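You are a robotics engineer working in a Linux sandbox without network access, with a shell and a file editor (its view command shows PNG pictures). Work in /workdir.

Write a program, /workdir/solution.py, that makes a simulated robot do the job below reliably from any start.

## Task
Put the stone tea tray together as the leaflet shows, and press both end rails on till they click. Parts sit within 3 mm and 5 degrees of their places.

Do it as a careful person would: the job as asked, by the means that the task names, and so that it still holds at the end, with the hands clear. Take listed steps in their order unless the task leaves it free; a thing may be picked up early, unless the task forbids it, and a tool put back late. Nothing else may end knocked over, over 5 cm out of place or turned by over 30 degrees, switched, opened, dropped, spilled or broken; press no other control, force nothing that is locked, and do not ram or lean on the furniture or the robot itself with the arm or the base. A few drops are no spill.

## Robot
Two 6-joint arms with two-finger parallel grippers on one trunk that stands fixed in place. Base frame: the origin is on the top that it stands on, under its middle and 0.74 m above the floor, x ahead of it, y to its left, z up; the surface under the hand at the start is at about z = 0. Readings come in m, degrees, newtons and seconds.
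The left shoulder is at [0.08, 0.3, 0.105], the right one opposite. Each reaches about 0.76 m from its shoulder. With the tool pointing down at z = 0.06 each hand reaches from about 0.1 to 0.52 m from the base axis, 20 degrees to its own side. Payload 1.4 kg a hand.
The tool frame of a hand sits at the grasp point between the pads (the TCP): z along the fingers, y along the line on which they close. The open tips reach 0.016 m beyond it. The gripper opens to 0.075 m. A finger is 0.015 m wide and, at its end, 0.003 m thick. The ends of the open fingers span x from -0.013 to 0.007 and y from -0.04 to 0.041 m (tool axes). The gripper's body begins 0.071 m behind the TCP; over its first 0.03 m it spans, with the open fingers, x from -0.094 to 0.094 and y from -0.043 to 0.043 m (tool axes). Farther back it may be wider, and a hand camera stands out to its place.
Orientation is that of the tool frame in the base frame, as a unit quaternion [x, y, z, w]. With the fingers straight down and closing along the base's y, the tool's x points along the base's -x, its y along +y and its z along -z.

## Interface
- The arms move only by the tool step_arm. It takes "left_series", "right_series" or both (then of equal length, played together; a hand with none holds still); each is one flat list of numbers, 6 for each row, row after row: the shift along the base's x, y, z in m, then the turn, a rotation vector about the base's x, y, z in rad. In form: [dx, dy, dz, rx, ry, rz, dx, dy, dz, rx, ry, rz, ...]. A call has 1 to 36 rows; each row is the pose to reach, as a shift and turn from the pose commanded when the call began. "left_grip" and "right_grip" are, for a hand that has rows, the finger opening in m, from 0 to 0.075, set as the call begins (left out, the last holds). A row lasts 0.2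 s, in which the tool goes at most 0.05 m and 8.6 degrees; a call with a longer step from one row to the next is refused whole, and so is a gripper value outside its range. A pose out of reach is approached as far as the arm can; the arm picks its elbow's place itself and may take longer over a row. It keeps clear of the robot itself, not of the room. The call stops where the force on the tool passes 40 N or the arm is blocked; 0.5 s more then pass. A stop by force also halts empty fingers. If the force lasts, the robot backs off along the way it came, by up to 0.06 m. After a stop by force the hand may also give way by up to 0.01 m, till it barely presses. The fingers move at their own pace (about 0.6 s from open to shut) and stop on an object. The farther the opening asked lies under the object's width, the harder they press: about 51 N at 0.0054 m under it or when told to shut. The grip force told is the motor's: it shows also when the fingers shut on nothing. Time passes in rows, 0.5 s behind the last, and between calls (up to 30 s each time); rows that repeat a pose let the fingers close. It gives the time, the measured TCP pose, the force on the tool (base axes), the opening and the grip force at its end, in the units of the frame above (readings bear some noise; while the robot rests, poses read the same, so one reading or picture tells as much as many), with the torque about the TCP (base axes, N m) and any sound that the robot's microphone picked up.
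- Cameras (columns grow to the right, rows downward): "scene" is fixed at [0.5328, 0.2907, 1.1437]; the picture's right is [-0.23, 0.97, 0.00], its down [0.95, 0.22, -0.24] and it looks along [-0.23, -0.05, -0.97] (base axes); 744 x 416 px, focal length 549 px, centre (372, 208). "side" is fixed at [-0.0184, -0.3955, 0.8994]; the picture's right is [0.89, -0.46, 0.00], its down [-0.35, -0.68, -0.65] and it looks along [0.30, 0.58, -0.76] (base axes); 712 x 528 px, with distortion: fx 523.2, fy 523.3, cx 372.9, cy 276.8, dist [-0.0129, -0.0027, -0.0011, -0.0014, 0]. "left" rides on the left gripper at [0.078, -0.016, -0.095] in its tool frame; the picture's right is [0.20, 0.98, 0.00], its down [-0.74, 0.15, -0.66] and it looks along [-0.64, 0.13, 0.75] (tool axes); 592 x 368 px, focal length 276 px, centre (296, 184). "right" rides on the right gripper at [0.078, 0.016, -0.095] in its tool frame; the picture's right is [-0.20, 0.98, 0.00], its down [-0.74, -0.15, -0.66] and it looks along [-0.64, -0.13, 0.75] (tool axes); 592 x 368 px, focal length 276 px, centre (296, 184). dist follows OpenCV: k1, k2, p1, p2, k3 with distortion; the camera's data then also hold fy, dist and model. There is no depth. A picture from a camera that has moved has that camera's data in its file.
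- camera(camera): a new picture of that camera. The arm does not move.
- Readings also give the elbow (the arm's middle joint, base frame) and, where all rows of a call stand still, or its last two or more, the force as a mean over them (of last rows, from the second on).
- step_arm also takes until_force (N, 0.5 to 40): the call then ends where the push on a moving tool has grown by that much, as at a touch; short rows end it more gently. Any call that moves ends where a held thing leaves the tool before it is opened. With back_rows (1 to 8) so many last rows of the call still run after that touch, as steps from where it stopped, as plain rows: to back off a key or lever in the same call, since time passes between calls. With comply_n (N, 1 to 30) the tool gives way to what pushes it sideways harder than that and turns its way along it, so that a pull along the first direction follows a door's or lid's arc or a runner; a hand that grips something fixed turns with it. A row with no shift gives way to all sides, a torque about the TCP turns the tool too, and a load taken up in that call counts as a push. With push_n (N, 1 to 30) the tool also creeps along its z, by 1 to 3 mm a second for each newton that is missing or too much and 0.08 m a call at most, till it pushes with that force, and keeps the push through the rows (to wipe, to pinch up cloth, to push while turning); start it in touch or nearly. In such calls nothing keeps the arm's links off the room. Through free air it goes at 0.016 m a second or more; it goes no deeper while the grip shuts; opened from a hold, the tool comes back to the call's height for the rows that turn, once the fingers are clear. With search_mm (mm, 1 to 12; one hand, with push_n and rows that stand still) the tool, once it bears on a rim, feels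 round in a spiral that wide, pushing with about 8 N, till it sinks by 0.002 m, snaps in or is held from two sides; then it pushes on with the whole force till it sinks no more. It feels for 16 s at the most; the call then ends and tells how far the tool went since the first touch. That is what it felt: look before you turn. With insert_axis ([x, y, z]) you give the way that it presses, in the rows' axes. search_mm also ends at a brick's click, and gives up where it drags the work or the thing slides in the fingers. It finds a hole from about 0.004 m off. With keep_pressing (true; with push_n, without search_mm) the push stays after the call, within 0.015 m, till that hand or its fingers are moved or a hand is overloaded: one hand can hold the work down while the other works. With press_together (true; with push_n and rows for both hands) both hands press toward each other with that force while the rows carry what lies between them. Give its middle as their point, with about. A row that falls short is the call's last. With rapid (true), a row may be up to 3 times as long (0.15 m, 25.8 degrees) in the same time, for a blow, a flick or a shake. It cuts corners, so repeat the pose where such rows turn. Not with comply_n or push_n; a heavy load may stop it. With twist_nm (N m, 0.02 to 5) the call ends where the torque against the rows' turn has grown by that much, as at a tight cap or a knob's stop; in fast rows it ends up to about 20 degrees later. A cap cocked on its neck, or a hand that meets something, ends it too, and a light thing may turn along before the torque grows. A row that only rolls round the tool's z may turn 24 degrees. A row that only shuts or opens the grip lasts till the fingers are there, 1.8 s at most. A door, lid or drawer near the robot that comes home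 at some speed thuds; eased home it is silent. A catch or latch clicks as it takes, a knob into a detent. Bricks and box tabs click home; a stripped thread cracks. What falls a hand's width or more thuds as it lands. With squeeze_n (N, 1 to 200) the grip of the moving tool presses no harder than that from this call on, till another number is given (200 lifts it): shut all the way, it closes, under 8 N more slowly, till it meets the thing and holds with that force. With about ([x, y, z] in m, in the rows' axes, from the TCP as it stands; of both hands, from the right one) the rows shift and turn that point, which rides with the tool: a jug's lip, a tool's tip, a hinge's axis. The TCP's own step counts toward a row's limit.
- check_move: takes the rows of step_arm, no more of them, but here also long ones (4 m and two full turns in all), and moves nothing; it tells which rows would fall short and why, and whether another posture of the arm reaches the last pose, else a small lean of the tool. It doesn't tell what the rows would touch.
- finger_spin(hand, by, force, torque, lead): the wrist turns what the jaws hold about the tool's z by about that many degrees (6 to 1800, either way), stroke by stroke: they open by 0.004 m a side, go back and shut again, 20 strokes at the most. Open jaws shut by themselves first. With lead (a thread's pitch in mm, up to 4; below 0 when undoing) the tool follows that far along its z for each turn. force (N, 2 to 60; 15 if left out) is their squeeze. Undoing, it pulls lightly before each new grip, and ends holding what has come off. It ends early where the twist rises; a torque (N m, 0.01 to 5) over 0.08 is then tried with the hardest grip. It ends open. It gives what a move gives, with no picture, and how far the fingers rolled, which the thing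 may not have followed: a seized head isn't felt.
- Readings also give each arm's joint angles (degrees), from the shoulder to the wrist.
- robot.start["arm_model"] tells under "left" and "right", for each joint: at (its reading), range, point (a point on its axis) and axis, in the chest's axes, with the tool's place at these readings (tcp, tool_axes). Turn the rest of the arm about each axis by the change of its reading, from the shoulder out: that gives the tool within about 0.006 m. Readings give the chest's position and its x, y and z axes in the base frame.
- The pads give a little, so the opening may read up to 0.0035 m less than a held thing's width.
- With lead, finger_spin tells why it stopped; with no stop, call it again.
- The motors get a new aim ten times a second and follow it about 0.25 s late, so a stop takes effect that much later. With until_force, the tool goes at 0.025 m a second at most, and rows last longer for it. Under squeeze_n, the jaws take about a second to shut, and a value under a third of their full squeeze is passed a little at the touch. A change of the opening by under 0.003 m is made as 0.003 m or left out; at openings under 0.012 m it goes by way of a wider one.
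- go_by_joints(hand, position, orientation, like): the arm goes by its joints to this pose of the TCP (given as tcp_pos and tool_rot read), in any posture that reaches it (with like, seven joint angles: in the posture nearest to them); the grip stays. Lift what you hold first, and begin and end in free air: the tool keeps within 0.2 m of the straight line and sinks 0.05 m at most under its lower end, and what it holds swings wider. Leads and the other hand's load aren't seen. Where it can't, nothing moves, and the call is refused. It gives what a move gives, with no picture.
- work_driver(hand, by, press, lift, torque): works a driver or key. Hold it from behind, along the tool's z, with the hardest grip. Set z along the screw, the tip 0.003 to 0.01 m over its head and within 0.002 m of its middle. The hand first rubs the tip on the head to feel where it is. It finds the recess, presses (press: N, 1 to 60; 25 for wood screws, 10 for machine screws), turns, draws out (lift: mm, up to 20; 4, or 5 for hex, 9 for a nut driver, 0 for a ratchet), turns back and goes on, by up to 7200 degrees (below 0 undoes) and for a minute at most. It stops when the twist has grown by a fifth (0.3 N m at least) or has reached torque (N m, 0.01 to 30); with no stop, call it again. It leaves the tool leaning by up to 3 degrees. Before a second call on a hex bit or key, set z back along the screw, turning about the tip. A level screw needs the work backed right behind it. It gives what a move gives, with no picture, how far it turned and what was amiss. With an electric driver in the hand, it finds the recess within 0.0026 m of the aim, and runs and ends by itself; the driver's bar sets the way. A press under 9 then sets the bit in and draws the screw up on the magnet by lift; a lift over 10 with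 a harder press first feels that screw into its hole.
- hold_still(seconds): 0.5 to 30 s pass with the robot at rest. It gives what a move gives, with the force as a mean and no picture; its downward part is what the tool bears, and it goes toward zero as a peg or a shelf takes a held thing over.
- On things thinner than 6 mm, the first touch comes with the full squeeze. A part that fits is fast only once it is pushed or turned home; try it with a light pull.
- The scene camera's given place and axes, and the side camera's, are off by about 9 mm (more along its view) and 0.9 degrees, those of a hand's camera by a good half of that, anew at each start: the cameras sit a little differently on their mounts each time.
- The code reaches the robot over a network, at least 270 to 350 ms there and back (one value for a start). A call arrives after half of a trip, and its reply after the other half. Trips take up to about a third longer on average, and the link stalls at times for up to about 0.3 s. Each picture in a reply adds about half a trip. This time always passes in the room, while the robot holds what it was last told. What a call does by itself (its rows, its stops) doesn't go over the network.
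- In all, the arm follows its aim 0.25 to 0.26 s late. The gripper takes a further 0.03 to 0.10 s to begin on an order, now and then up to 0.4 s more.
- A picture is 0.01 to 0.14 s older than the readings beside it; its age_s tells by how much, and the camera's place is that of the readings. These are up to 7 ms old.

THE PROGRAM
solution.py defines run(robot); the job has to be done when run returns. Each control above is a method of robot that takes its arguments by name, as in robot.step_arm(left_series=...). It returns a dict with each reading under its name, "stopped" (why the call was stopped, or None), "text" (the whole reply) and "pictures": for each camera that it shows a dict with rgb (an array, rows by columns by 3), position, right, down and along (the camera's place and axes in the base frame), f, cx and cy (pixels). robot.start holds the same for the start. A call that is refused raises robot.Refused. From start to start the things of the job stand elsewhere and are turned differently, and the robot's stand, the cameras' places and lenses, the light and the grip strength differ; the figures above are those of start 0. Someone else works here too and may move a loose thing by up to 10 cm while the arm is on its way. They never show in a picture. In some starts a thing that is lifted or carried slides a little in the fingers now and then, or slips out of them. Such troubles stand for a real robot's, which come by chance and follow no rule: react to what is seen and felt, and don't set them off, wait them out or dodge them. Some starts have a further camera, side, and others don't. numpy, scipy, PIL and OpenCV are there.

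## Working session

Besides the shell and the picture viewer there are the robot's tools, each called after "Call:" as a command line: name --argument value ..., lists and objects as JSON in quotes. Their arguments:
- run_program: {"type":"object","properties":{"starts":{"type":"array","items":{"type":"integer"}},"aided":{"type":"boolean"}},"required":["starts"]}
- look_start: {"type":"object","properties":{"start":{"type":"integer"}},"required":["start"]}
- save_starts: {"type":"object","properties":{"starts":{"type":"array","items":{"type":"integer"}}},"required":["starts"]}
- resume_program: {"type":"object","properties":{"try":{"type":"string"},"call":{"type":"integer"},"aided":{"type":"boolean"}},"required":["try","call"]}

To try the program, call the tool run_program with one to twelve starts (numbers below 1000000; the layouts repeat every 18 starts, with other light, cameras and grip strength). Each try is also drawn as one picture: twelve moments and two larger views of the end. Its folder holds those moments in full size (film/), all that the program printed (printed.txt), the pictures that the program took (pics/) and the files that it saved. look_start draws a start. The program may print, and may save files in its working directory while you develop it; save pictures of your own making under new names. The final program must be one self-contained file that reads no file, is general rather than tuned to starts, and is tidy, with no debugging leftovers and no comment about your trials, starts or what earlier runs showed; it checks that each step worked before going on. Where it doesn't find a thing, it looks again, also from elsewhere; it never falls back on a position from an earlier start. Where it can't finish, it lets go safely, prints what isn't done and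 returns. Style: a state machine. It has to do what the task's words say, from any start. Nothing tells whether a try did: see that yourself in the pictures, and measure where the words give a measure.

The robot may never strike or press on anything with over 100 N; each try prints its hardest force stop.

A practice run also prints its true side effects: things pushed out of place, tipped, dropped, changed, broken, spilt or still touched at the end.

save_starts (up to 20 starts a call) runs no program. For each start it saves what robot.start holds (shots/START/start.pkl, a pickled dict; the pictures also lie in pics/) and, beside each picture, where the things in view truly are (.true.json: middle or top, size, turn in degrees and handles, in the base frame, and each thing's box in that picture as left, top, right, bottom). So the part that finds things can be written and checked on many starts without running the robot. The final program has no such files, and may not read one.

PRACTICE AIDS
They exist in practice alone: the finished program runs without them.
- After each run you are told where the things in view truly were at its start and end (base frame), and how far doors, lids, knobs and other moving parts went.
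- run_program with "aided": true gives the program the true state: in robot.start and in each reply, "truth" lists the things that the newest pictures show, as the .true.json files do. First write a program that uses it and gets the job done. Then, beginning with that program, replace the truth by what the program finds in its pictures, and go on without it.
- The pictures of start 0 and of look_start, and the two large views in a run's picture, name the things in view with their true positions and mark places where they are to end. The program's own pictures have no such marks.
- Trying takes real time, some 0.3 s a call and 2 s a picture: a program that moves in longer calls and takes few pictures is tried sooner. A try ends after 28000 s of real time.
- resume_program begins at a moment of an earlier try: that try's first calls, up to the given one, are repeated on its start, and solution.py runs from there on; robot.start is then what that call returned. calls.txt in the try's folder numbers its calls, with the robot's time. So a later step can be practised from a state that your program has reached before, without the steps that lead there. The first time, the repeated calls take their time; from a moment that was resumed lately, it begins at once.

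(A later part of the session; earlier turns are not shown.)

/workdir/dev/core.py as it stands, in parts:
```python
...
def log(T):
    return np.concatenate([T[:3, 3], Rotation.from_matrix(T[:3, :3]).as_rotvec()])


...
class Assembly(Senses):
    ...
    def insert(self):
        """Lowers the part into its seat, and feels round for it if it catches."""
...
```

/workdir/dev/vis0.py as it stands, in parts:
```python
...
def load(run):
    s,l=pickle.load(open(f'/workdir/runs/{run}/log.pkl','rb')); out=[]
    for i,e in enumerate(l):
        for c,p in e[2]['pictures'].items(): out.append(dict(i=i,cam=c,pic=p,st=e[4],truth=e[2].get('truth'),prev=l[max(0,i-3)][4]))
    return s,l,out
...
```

```bash
cd /workdir; show(){ awk -v a=$2 -v b=$3 '$1>=a && $1<=b' runs/$1/log.txt | cut -c1-${4:-210}; }; grep -n -E 'SETBACK|plan|!' runs/013_start{5,11}/log.txt | cut -c10-200; n=$(grep -m1 'plan pale' runs/013_start5/log.txt | cut -d' ' -f1); show 013_start5 $((n+1)) $((n+36))
```

```text
start5/log.txt:14:22 70    plan drip pan left cost 0.2  lean 0 roll 0 at [404. 431.]
start5/log.txt:55:53 127    plan bearer left cost 0.0  lean 0 roll 0 at [252. 649.]
start5/log.txt:82:75 174    plan bearer left cost 1.4  lean 8 roll 0 at [473. 579.]
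start5/log.txt:117:102 224    plan pale slat left cost 0.9  lean 0 roll 0 at [374.  17.]
start5/log.txt:154:133 293    ! step_arm None the left tool went since the first touch: [0.0001, 0.0, -0.0045]
start5/log.txt:160:139 304 SETBACK the pale slat lies 12 mm off its seat
start5/log.txt:166:142 313    plan pale slat left cost 2.3  lean 8 roll 0 at [399. -46.]
start5/log.txt:195:167 382    ! step_arm None the left tool went since the first touch: [0.0004, -0.0017, 0.0001]
start5/log.txt:198:167 382 SETBACK the pale slat stays 16 mm above its seat
start5/log.txt:227:189 432    ! step_arm None the left tool went since the first touch: [-0.0006, -0.0022, -0.0001]
start5/log.txt:230:189 432 SETBACK the pale slat stays 16 mm above its seat
start5/log.txt:259:211 482    ! step_arm None the left tool went since the first touch: [-0.0002, -0.0011, -0.0002]
start5/log.txt:262:211 482 SETBACK the pale slat stays 15 mm above its seat
start11/log.txt:14:23 69    plan drip pan left cost 0.3  lean 0 roll 0 at [423. 472.]
start11/log.txt:43:49 126    plan bearer left cost 0.1  lean 0 roll 0 at [401. 630.]
start11/log.txt:80:78 181    plan bearer left cost 1.4  lean 8 roll 0 at [342. 708.]
start11/log.txt:108:102 231    plan pale slat left cost 1.0  lean 0 roll 0 at [306. -31.]
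start11/log.txt:149:134 288    plan pale slat right cost 0.3 relay lean 0 roll 0 at [ 423. -123.]
start11/log.txt:159:151 333    plan pale slat right cost 0.3 relay lean 0 roll 0 at [ 423. -121.]
start11/log.txt:163:155 342 SETBACK the pale slat is not under the hand
start11/log.txt:169:158 353    plan pale slat right cost 0.3 relay lean 0 roll 0 at [ 397. -177.]
start11/log.txt:182:172 388    plan pale slat left cost 0.3  lean 0 roll 0 at [164.  -0.]
start11/log.txt:209:196 450    plan pale slat right cost 0.3 relay lean 0 roll 0 at [ 364. -222.]
start11/log.txt:224:214 498    plan pale slat left cost 0.2  lean 0 roll 0 at [166.  -0.]
start11/log.txt:259:244 566    plan pale slat right cost 0.4 relay lean 0 roll 0 at [ 477. -145.]
start11/log.txt:274:263 616    plan pale slat left cost 0.2  lean 0 roll 0 at [164.   1.]
start11/log.txt:312:295 687 SETBACK the pale slat lies 9 mm off its seat
start11/log.txt:318:298 700    plan pale slat right cost 0.2 relay lean 0 roll 0 at [ 357. -272.]
start11/log.txt:331:312 734    plan pale slat left cost 0.2  lean 0 roll 0 at [165.  -1.]
start11/log.txt:349:331 803    ! step_arm None the left tool went since the first touch: [0.0013, -0.0004, -0.0003]
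start11/log.txt:352:331 803 SETBACK the pale slat stays 10 mm above its seat
start11/log.txt:365:342 837    ! step_arm None the left tool went since the first touch: [-0.0001, -0.001, 0.0]
start11/log.txt:368:342 837 SETBACK the pale slat stays 10 mm above its seat
start11/log.txt:390:359 880    ! step_arm None the left tool went since the first touch: [0.0001, -0.0015, 0.0]
start11/log.txt:393:359 880 SETBACK the pale slat stays 10 mm above its seat
104 229     pale slat OK q0.85/0.9/105 q0.85/0.9/105 [-3.5 -1.  -0.4  0.   0.   0.3] true-est [-5.1 -4.2  0.1 -0.7]
106 234     pale slat OK q0.76/0.8/76 q0.76/0.8/76 [ 0.4  0.7 -0.  -0.   0.   0.1] true-est [-5.6 -4.7  0.1 -0.8]
107 236       glide [ 2.7  2.1 -0.2] miss [-0.3  0.3  0.2] dq [ 0.5  0.2 -0.3  0.1 -0.1  0. ] err [-0.04 -0.19  0.27 -0.14  0.05 -0.03]
108 236     pale slat OK q0.73/0.9/60 q0.76/0.9/59 [ 0.  -0.  -0.2  0.  -0.  -0. ] true-est [-5.6 -4.6  0.2 -0.8]
109 239       glide [  0.3  -0.4 -21.9] miss [ 1.1 -1.8  1.9] dq [-0.   0.7  3.7 -4.4 -0.   0. ] err [-0.06 -0.32  0.02 -0.39 -0.07  0.18]
110 239     pale slat OK q0.67/-/63 q0.68/-/62 [ 0.  -0.  -0.3  0.  -0.  -0. ] true-est [-5.7 -4.5  0.2 -0.7]
111 242       glide [-1.1  1.8 -2.2] miss [ 1.1 -2.6  0.7] dq [ 0.   0.3  0.   0.3  0.1 -0.2] err [-0.09 -0.34  0.35 -0.85 -0.29  0.19]
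112 242     pale slat OK q0.61/-/66 q0.63/-/65 [-0.   0.1 -0.2  0.   0.  -0. ] true-est [-5.7 -4.4  0.3 -0.7]
113 244       glide [-1.1  2.6 -1. ] miss [ 1.1 -2.5  1.1] dq [ 0.1  0.3 -0.3  0.8  0.3 -0.2] err [ 0.   -0.32  0.22 -0.71 -0.31  0.22]
114 244     pale slat OK q0.64/-/64 q0.63/-/64 [ 0.   0.  -0.2  0.  -0.  -0. ] true-est [-5.6 -4.3  0.4 -0.7]
115 246       glide [-1.1  2.5 -1.3] miss [ 1.1 -2.5  1.4] dq [ 0.   0.3 -0.2  0.7  0.3 -0.2] err [-0.03 -0.33  0.18 -0.66 -0.33  0.22]
115 246 GRASP
117 250       glide [-0.  0. 25.] miss [-0.2  0.9 -2.5] dq [ 0.  -0.6 -4.7  5.3  0.  -0. ] err [ 0.08  0.16  0.21 -0.11 -0.    0.02]
117 250 ALIGN
119 257     pale slat OK q0.98/-/23 [-0.   0.1  0.  -0.2  0.  -0.1] true-est [ 4.6 -4.6  1.3 -0.8]
119 257     stone tray OK q0.95/0.9/86 [ 0.7  0.3  0.5  0.  -0.  -0. ] true-est [-3.7  4.7  0.7  0.1]
120 260       glide [  1.2  -0.5 -12.1] miss [-1.2  0.9 -1.6] dq [-0.1 -1.8  5.6 -5.4  0.2  0.1] err [-0.14 -0.09  0.5  -0.18  0.    0.05]
121 260     pale slat OK q0.97/-/23 [ 0.   0.  -0.  -0.1 -0.  -0. ] true-est [ 4.2 -5.4  1.4  0. ]
121 260     stone tray OK q0.92/0.9/84 [-0.3 -0.2  0.  -0.   0.  -0. ] true-est [-3.7  4.8  0.7  0.1]
122 262       glide [ 1.3 -1.2  1.3] miss [ 0.8  0.4 -0.3] dq [-0.1  0.  -0.3 -0.1  0.1  0. ] err [ 0.12 -0.04  0.11 -0.26 -0.08 -0.01]
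123 262     pale slat OK q0.98/-/23 [ 0.  -0.  -0.1 -0.1 -0.  -0. ] true-est [ 4.6 -5.4  2.6 -0. ]
123 262     stone tray OK q0.92/0.9/66 [ 0.   0.   0.1 -0.   0.   0. ] true-est [-3.7  4.7  0.7  0.1]
124 264       glide [-0.9 -0.3 -0.1] miss [0.8 0.1 0.1] dq [-0.1  0.   0.   0.1  0.1  0. ] err [ 0.03  0.01 -0.04 -0.13  0.06 -0.04]
125 264     pale slat OK q0.98/-/23 [ 0.  -0.  -0.1 -0.1 -0.  -0. ] true-est [ 4.5 -5.4  1.7 -0.9]
125 264     stone tray OK q0.91/0.9/65 [ 0.2 -0.1 -0.  -0.  -0.   0. ] true-est [-3.7  4.7  0.7  0.1]
126 267       glide [-0.8  0.1 -0.8] miss [-0.7  0.7 -1. ] dq [-0.   0.   0.2 -0.   0.   0.1] err [ 0.13  0.04  0.2   0.07 -0.   -0.06]
127 267     pale slat OK q0.95/-/23 [ 0.  0.  0. -0. -0.  0.] true-est [ 4.1 -5.6  1.5 -0.9]
127 267     stone tray OK q0.92/0.9/83 [ 0.1 -0.1  0.1 -0.   0.   0. ] true-est [-3.7  4.7  0.7  0.1]
128 269       glide [ 0.8 -0.6  0.4] miss [-0.3  0.3 -0.2] dq [-0.   0.  -0.1 -0.1  0.   0.1] err [ 0.07 -0.06  0.12 -0.02 -0.1  -0.05]
129 269     pale slat OK q0.97/-/23 [ 0.  0.  0. -0. -0.  0.] true-est [ 3.6 -5.1  2.3 -0.9]
129 269     stone tray OK q0.93/0.9/82 [-0.1 -0.1  0.1 -0.   0.  -0. ] true-est [-3.7  4.7  0.7  0.1]
130 272       glide [-0.4  0.2 -6.8] miss [-0.6  0.3  0.1] dq [0. 1. 0. 0. 0. 0.] err [ 0.02 -0.25  0.47 -0.25  0.01 -0.01]
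130 272 INSERT
131 275       glide [  0.9  -0.7 -14.8] miss [-0.8  1.1  6.7] dq [-0.1  0.4  2.8 -3.1  0.1  0.1] err [ 0.16 -0.98  0.06  0.42 -0.18 -0.27]
131 275    height 2.7 force [-1.2, 0.1, 1.0]
133 293    ! step_arm None the left tool went since the first touch: [0.0001, 0.0, -0.0045]
133 293    height -2.7 force [0.4, -3.6, 11.0]
136 299       glide [-0.  0. 30.] miss [ -1.4   7.1 -16.7] dq [ 0.  -0.6 -5.9  6.5 -0.  -0. ] err [ 1.1   0.96  2.11 -1.44 -0.7  -1.08]
136 299 INSPECT
```

```bash
cd /workdir; cat > dev/show <<'E'
#!/bin/bash
awk -v a=$2 -v b=$3 '$1>=a && $1<=b' /workdir/runs/$1/log.txt | cut -c1-${4:-200}
E
chmod +x dev/show; n=$(grep -m1 'plan end' runs/013_start2/log.txt | cut -d' ' -f1); dev/show 013_start2 $n $((n+46)) | grep -v 'stone tray OK'; echo; dev/show 013_start11 140 155; dev/show 013_start11 288 295; grep height runs/013_start{2,11}/log.txt | awk '{printf "%s ",$4}'
```

```text
354 784     dark slat OK q0.87/1.0/77 q0.87/1.0/77 [ 0.2 -0.4 -0.   0.   0.   0.1] true-est [-1.   6.2 -0.1  0.3]
354 784 CHOOSE
354 784    plan end rail left cost 7.3  lean 10 roll 12 at [136. 383.]
354 784 APPROACH
356 791     end rail OK q0.75/0.6/92 q0.75/0.6/92 [-0.7  1.9  0.5 -1.3 -0.2 -2.1] true-est [ 1.6 -6.1  0.4 -0.6]
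356 791 SETBACK the left arm has no clear way
356 791 RECOVER
356 791 TAKE_STOCK
358 798    survey leaflet end (144,40,84|84)
358 798 CHOOSE
358 798    plan end rail left cost 0.2  lean 0 roll 0 at [144.  40.]
358 798 APPROACH
361 810     end rail OK q0.82/0.9/92 q0.82/0.9/92 [ 3.   0.4  0.5 -1.5  0.7 -0. ] true-est [ 1.  -6.   0.4  0.2]
363 815     end rail OK q0.79/0.7/99 q0.77/0.7/99 [-1.1 -1.1  1.   0.  -0.7 -0.2] true-est [ 1.8 -5.4 -0.5  0.4]
364 817       glide [ 1.9 -1.5  2.5] miss [-0.1 -0.3 -0.8] dq [ 0.3  0.7 -1.2  1.   0.  -0. ] err [ 0.03  0.01  0.16 -0.17 -0.13  0.04]
365 817     end rail OK q0.79/0.8/99 q0.78/0.7/99 [-0.5 -0.2 -0.1  0.1  0.1  0. ] true-est [ 2.  -5.4 -0.4  0.4]
366 820       glide [  0.4  -0.2 -19.3] miss [-0.2  0.8  0.2] dq [ 0.1  1.6  3.1 -4.6 -0.1 -0.1] err [ 0.04 -0.02  0.03  0.22 -0.04 -0.06]
367 820     end rail OK q0.75/0.7/85 q0.75/0.7/86 [-0.6 -0.4  0.1 -0.1  0.2  0. ] true-est [ 2.2 -5.2 -0.3  0.4]
367 820 GRASP
369 825       glide [-0.  0. 25.] miss [ 0.5 -0.2 -1. ] dq [ 0.  -1.8 -4.1  5.9 -0.  -0. ] err [ 0.04 -0.07  0.25 -0.3   0.08 -0.07]
369 825 ALIGN
371 831     end rail OK q0.90/1.0/43 [-0.1 -0.1  0.1  0.1 -0.1  0. ] true-est [-5.8 -0.1  2.2  0.6]
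372 834       glide [  1.2   1.5 -10.9] miss [-1.8  0.1 -2.1] dq [ 0.2 -1.8  4.4 -5.1  0.  -0. ] err [ 0.05  0.02  0.43 -0.06 -0.05 -0.09]
373 834     end rail OK q0.91/0.9/43 [-0.  -0.  -0.1  0.1 -0.1  0. ] true-est [-5.4 -0.8  4.3  0.3]
374 836       glide [ 1.9 -0.1  1.2] miss [-0.1  0.5 -1.5] dq [-0.1  0.  -0.3 -0.1  0.2  0.1] err [-0.1   0.02  0.32 -0.33  0.14  0.09]
375 836     end rail OK q0.90/0.9/43 q0.83/1.0/43 q0.81/1.0/43 [-0.  -0.  -0.1  0.1 -0.1  0. ] true-est [-5.7 -1.3  5.1  0.2]
376 838       glide [ 0.  -0.7  1. ] miss [-0.8  0.5 -0.6] dq [-0.1  0.  -0.2  0.3 -0.1 -0. ] err [ 0.04 -0.05  0.22 -0.03  0.07 -0.15]
377 838     end rail OK q0.91/0.9/43 [-0.  -0.  -0.1  0.1 -0.1  0. ] true-est [-5.4 -1.4  4.8  0.4]
378 841       glide [ 1.  -0.7  0.5] miss [-0.9  0.6 -0.3] dq [-0.1  0.  -0.1 -0.1 -0.   0.2] err [ 0.21 -0.04  0.15  0.03 -0.11 -0.16]
379 841     end rail OK q0.90/0.9/43 q0.86/0.9/43 q0.83/0.9/43 [-0.  -0.  -0.1  0.1 -0.1  0. ] true-est [-5.6 -0.3  3.8  0.3]
380 843       glide [ 1.1 -0.7  0.2] miss [-1.   0.1 -0.7] dq [-0.2  0.  -0.1 -0.2  0.1  0.2] err [-0.    0.03  0.17  0.04  0.   -0.09]
381 843     end rail OK q0.90/0.9/43 q0.90/0.9/43 q0.87/0.9/43 [ 0.  -0.  -0.1  0.1 -0.1  0. ] true-est [-5.9  0.2  4.7  0.4]
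382 846       glide [-0.4 -0.1 -8.4] miss [-0.2  0.   2.2] dq [0.  1.7 0.  0.  0.  0. ] err [-0.03 -0.49  0.11 -0.06  0.08  0.11]
382 846 INSERT
383 849       glide [  0.9   0.3 -14.9] miss [-0.9 -0.2 13.2] dq [ 0.   1.   2.2 -2.9  0.  -0. ] err [ 0.08 -1.29 -1.58  2.22 -0.09  0.02]
383 849    height 9.2 force [1.5, 0.3, 8.8]
385 857    ! step_arm stopped in row 1 (left hand): it sank and bears again, or is held from two sides; the commanded pose is now the measured one the left tool went since the first touch: [0.0005, 0.
385 857    height 0.1 force [0.7, 0.1, -0.5]
388 862       glide [-0. -0. 30.] miss [-0.2  0.  -1.1] dq [-0.  -0.8 -5.9  6.7  0.   0. ] err [-0.01 -0.04  0.29 -0.25  0.03 -0.03]
388 862 PRESS
392 874       glide [  0.2   1.4 -28.4] miss [-0.8  0.3  1.7] dq [ 0.1  0.5  5.5 -5.3  0.2  0.3] err [ 0.1  -0.06 -0.29  0.46  0.02 -0.13]
394 881       glide [-0. -0. 30.] miss [  0.4  -0.2 -28.2] dq [-0.  -0.2 -6.5  6.7  0.   0. ] err [ 0.02  1.27  4.38 -4.57 -0.09 -0.02]
397 890       glide [  0.1   3.5 -23. ] miss [-0.5 -0.2  0. ] dq [ 0.2  1.   4.1 -4.9  0.7 -0.5] err [-0.05  0.06 -0.03  0.14  0.04 -0.09]
399 897       glide [-0. -0. 30.] miss [  1.9   0.3 -26.6] dq [-0.  -0.9 -6.   6.8  0.   0. ] err [-0.01  1.56  4.45 -5.53 -0.03 -0.12]
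399 897 INSPECT

141 312     stone tray OK q0.92/0.9/266 [-1.7 -4.7  2.3 -0.5  0.3  0.1] true-est [  0.3 -10.7   0.7  -0.3]
143 317     stone tray OK q0.96/1.0/208 [ 1.   1.4 -0.6  0.1  0.   0.2] true-est [ -0.  -10.6   0.7  -0.4]
145 322     stone tray OK q0.90/0.9/215 [ 0.2 -0.1  0.1 -0.  -0.   0. ] true-est [ -0.1 -10.6   0.7  -0.4]
147 325     stone tray OK q0.92/0.9/289 [ 0.1  0.2 -0.3 -0.   0.   0.1] true-est [  0.  -10.6   0.7  -0.4]
149 330     stone tray OK q0.90/0.9/273 [ 1.2  0.8  0.8 -0.  -0.1  0.1] true-est [  0.2 -10.8   0.7  -0.4]
151 333     stone tray OK q0.90/0.9/229 [-1.1 -1.  -0.4 -0.   0.1 -0.1] true-est [  0.1 -10.7   0.7  -0.4]
151 333 CHOOSE
151 333    plan pale slat right cost 0.3 relay lean 0 roll 0 at [ 423. -121.]
151 333 APPROACH
153 339     pale slat OK q0.97/0.9/105 [ 1.1 -1.2  0.7 -0.1 -0.2  0.5] true-est [10.6 -0.1 -0.2  0.2]
155 342     pale slat FAIL q0.11/0.0/73 q0.15/0.0/75 [ 0.  0.  0.  0. -0.  0.] true-est [-15.3 -57.8  -0.2  -0.8]
155 342 SETBACK the pale slat is not under the hand
155 342 RECOVER
155 342 TAKE_STOCK
288 672     pale slat OK q0.93/-/25 [-0. -0. -0.  0.  0.  0.] true-est [  1.  -10.2   2.   -0.3]
288 672     stone tray OK q0.96/0.9/142 [ 0.1  0.2  0.1  0.  -0.  -0. ] true-est [  1.  -10.7   0.9  -0.4]
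289 675       glide [-0.5  0.4 -9.5] miss [-0.5  0.3  1.2] dq [0.  1.7 0.  0.  0.  0. ] err [ 0.13 -0.29  0.16 -0.03 -0.08 -0.01]
289 675 INSERT
290 678       glide [  0.9  -0.6 -16.2] miss [-0.5 -0.7  2.6] dq [-0.   0.9  2.5 -3.3  0.   0.1] err [-0.15 -0.34 -0.16  0.26 -0.01  0.01]
290 678    height -1.3 force [-0.1, 0.3, 1.2]
290 678    height -1.3 force [-0.1, 0.3, 1.2]
293 683       glide [-0.  0. 30.] miss [-0.3  0.8 -0.1] dq [ 0.1 -0.9 -5.6  6.5  0.  -0.1] err [ 0.1   0.04 -0.07  0.24 -0.03 -0.05]
293 683 INSPECT
295 687     stone tray OK q0.91/0.9/177 [-0.4 -0.2  0.3 -0.1  0.  -0.1] true-est [  1.  -10.7   0.9  -0.4]
295 687     pale slat OK q0.85/1.0/95 q0.98/1.0/95 [ 0.7  2.7 -4.   7.3  2.2  0.2] true-est [ -0.2 -12.7   5.5  -0.6]
295 687 SETBACK the pale slat lies 9 mm off its seat
295 687 RECOVER
295 687 TAKE_STOCK
0.4 0.4 -0.5 -0.5 -0.2 -0.2 -0.6 -0.6 -1.4 -1.4 -0.9 -0.9 -0.9 -0.9 3.1 1.5 5.2 0.5 -1.5 -1.5 9.2 0.1 0.2 0.2 -1.0 -1.0 -0.1 -0.1 -2.7 -2.7 -1.6 -1.6 -1.7 -1.7 -1.3 -1.3 10.7 9.8 9.8 10.6 10.2 10.2 9.9 9.6 9.6 
```

```bash
cd /workdir; grep -i -c click runs/013_start2/log.txt; cat > dev/tp.py <<'E'
import pickle,cv2
def tape(run,pics=True):
    f=open(f'/workdir/runs/{run}/tape.pkl','rb')
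    while True:
        try: o=pickle.load(f)
        except EOFError: return
        for p in o.get('pictures',{}).values():
            if pics: p['rgb']=cv2.imdecode(p['rgb'],1)
        yield o
E
python3 - <<'E'
import sys; sys.path.insert(0,'/workdir/dev')
from tp import *
T=list(tape('013_start2',False)); keys=set()
for n,o in enumerate(T):
    keys|=set(o)
    if n in (383,385,392,393,394,397,398,399): print(n,o['left_tcp_pos'],o['left_force'],o.get('left_mean force'),[l for l in o['text'].split('\n') if not l.startswith(('left_','right_','chest','truth','time','left joints'))])
    if n in (381,401,402,403) and 'pictures' in o: print([(t['centre'],t['foot_top_z'],t['tilt']) for t in o['truth'] if t['name']=='end rail'])
print([k for k in keys if not k.startswith(('left_','right_'))])
E
dev/show 013_start2 400 420 | grep -v glide; ls runs/013_start2/film
```

```text
0
[([0.14, 0.384, 0.015], [0.003, 0.026], 0), ([0.404, 0.335, 0.074], [0.059, 0.089], 2)]
383 [0.3584, 0.3416, 0.083] [1.5, 0.3, 8.8] None []
385 [0.3591, 0.343, 0.0741] [0.7, 0.1, -0.5] [0.89, -0.54, 6.66] ['the left tool went since the first touch: [0.0005, 0.001, -0.0099]', 'stopped in row 1 (left hand): it sank and bears again, or is held from two sides; the commanded pose is now the measured one']
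392 [0.4904, 0.3241, 0.0884] [-1.4, 0.1, 0.1] None []
393 [0.492, 0.3239, 0.0814] [-5.5, 1.2, 24.1] [-3.05, 1.61, 16.36] []
394 [0.4923, 0.3237, 0.0832] [-4.5, 1.6, 13.0] None []
397 [0.3172, 0.3476, 0.0839] [1.5, -0.3, 0.9] None []
398 [0.3152, 0.3471, 0.0786] [-0.4, 1.4, 29.7] [0.18, 0.56, 21.67] []
399 [0.317, 0.3473, 0.082] [-2.2, -0.6, 10.1] None []
[([0.14, 0.384, 0.015], [0.003, 0.026], 0), ([0.404, 0.336, 0.056], [0.045, 0.068], 0)]
[([0.14, 0.384, 0.015], [0.003, 0.026], 0), ([0.404, 0.336, 0.056], [0.045, 0.068], 0)]
[([0.14, 0.384, 0.015], [0.003, 0.026], 0), ([0.404, 0.336, 0.056], [0.045, 0.068], 0)]
["right joints allow a turn about the tool's z of", 'chest axes', 'the left tool went since the first touch', 'stopped in row 1 (left hand)', 'pictures', 'taken', "left joints allow a turn about the tool's z of", 'truth', 'arm_model', 'call', 'text', 'stopped', 'chest position', 'time']
402 901     stone tray OK q0.92/0.8/86 q0.92/0.8/86 q0.92/0.8/86 [ 0.3  0.7 -0.5  0.1 -0.1 -0.1] true-est [ 1.2 -6.   1.1  0.4]
402 901     end rail OK q0.87/0.9/93 q0.86/0.9/94 [-0.6 -0.7  0.2  0.1 -0.  -0. ] true-est [-4.9 -0.3  2.   0.4]
402 901 CHOOSE
402 901 SETBACK no end rail is in sight
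402 901 RECOVER
402 901 TAKE_STOCK
404 908     stone tray OK q0.90/0.8/281 q0.90/0.8/281 q0.90/0.8/281 [-0.1 -0.1 -0.1 -0.  -0.   0. ] true-est [ 1.3 -6.   1.1  0.4]
404 908    survey leaflet rail(144,42,85|112)
404 908 CHOOSE
404 908 SETBACK no end rail is in sight
404 908 RECOVER
404 908 TAKE_STOCK
407 917     stone tray OK q0.90/0.8/281 q0.90/0.8/281 q0.90/0.8/281 [-0.  -0.1 -0.1 -0.  -0.   0. ] true-est [ 1.3 -6.1  1.1  0.3]
407 917    survey leaflet end (132,385,87|43) rail(144,42,84|112)
407 917 CHOOSE
407 917    plan end rail left cost 5.8 relay lean 20 roll 6 at [132. 386.]
407 917 APPROACH
410 929     end rail OK q0.80/-/73 q0.80/-/73 [-1.6 -2.7  0.4 -1.3  0.1  0.5] true-est [ 0.3 -5.4  0.5 -0.5]
410 929 SETBACK the left arm has no clear way
410 929 RECOVER
410 929 TAKE_STOCK
413 940     stone tray OK q0.90/0.8/281 q0.90/0.8/281 q0.90/0.8/281 [-0.  -0.1 -0.1 -0.  -0.   0. ] true-est [ 1.3 -6.1  1.1  0.3]
413 940    survey leaflet end (134,387,89|44) rail(144,40,85|112)
413 940 CHOOSE
413 940    plan end rail left cost 7.5  lean 10 roll 12 at [134. 387.]
413 940 APPROACH
417 953     end rail OK q0.74/0.6/92 q0.74/0.6/92 [-4.  -0.4  0.4 -1.2 -0.1 -1.2] true-est [ 0.9 -5.6  0.5 -0.6]
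417 953 SETBACK the left arm has no clear way
417 953 RECOVER
00_0s.png
01_41s.png
02_85s.png
03_123s.png
04_184s.png
05_259s.png
06_363s.png
07_510s.png
08_705s.png
09_798s.png
10_908s.png
11_954s.png
```

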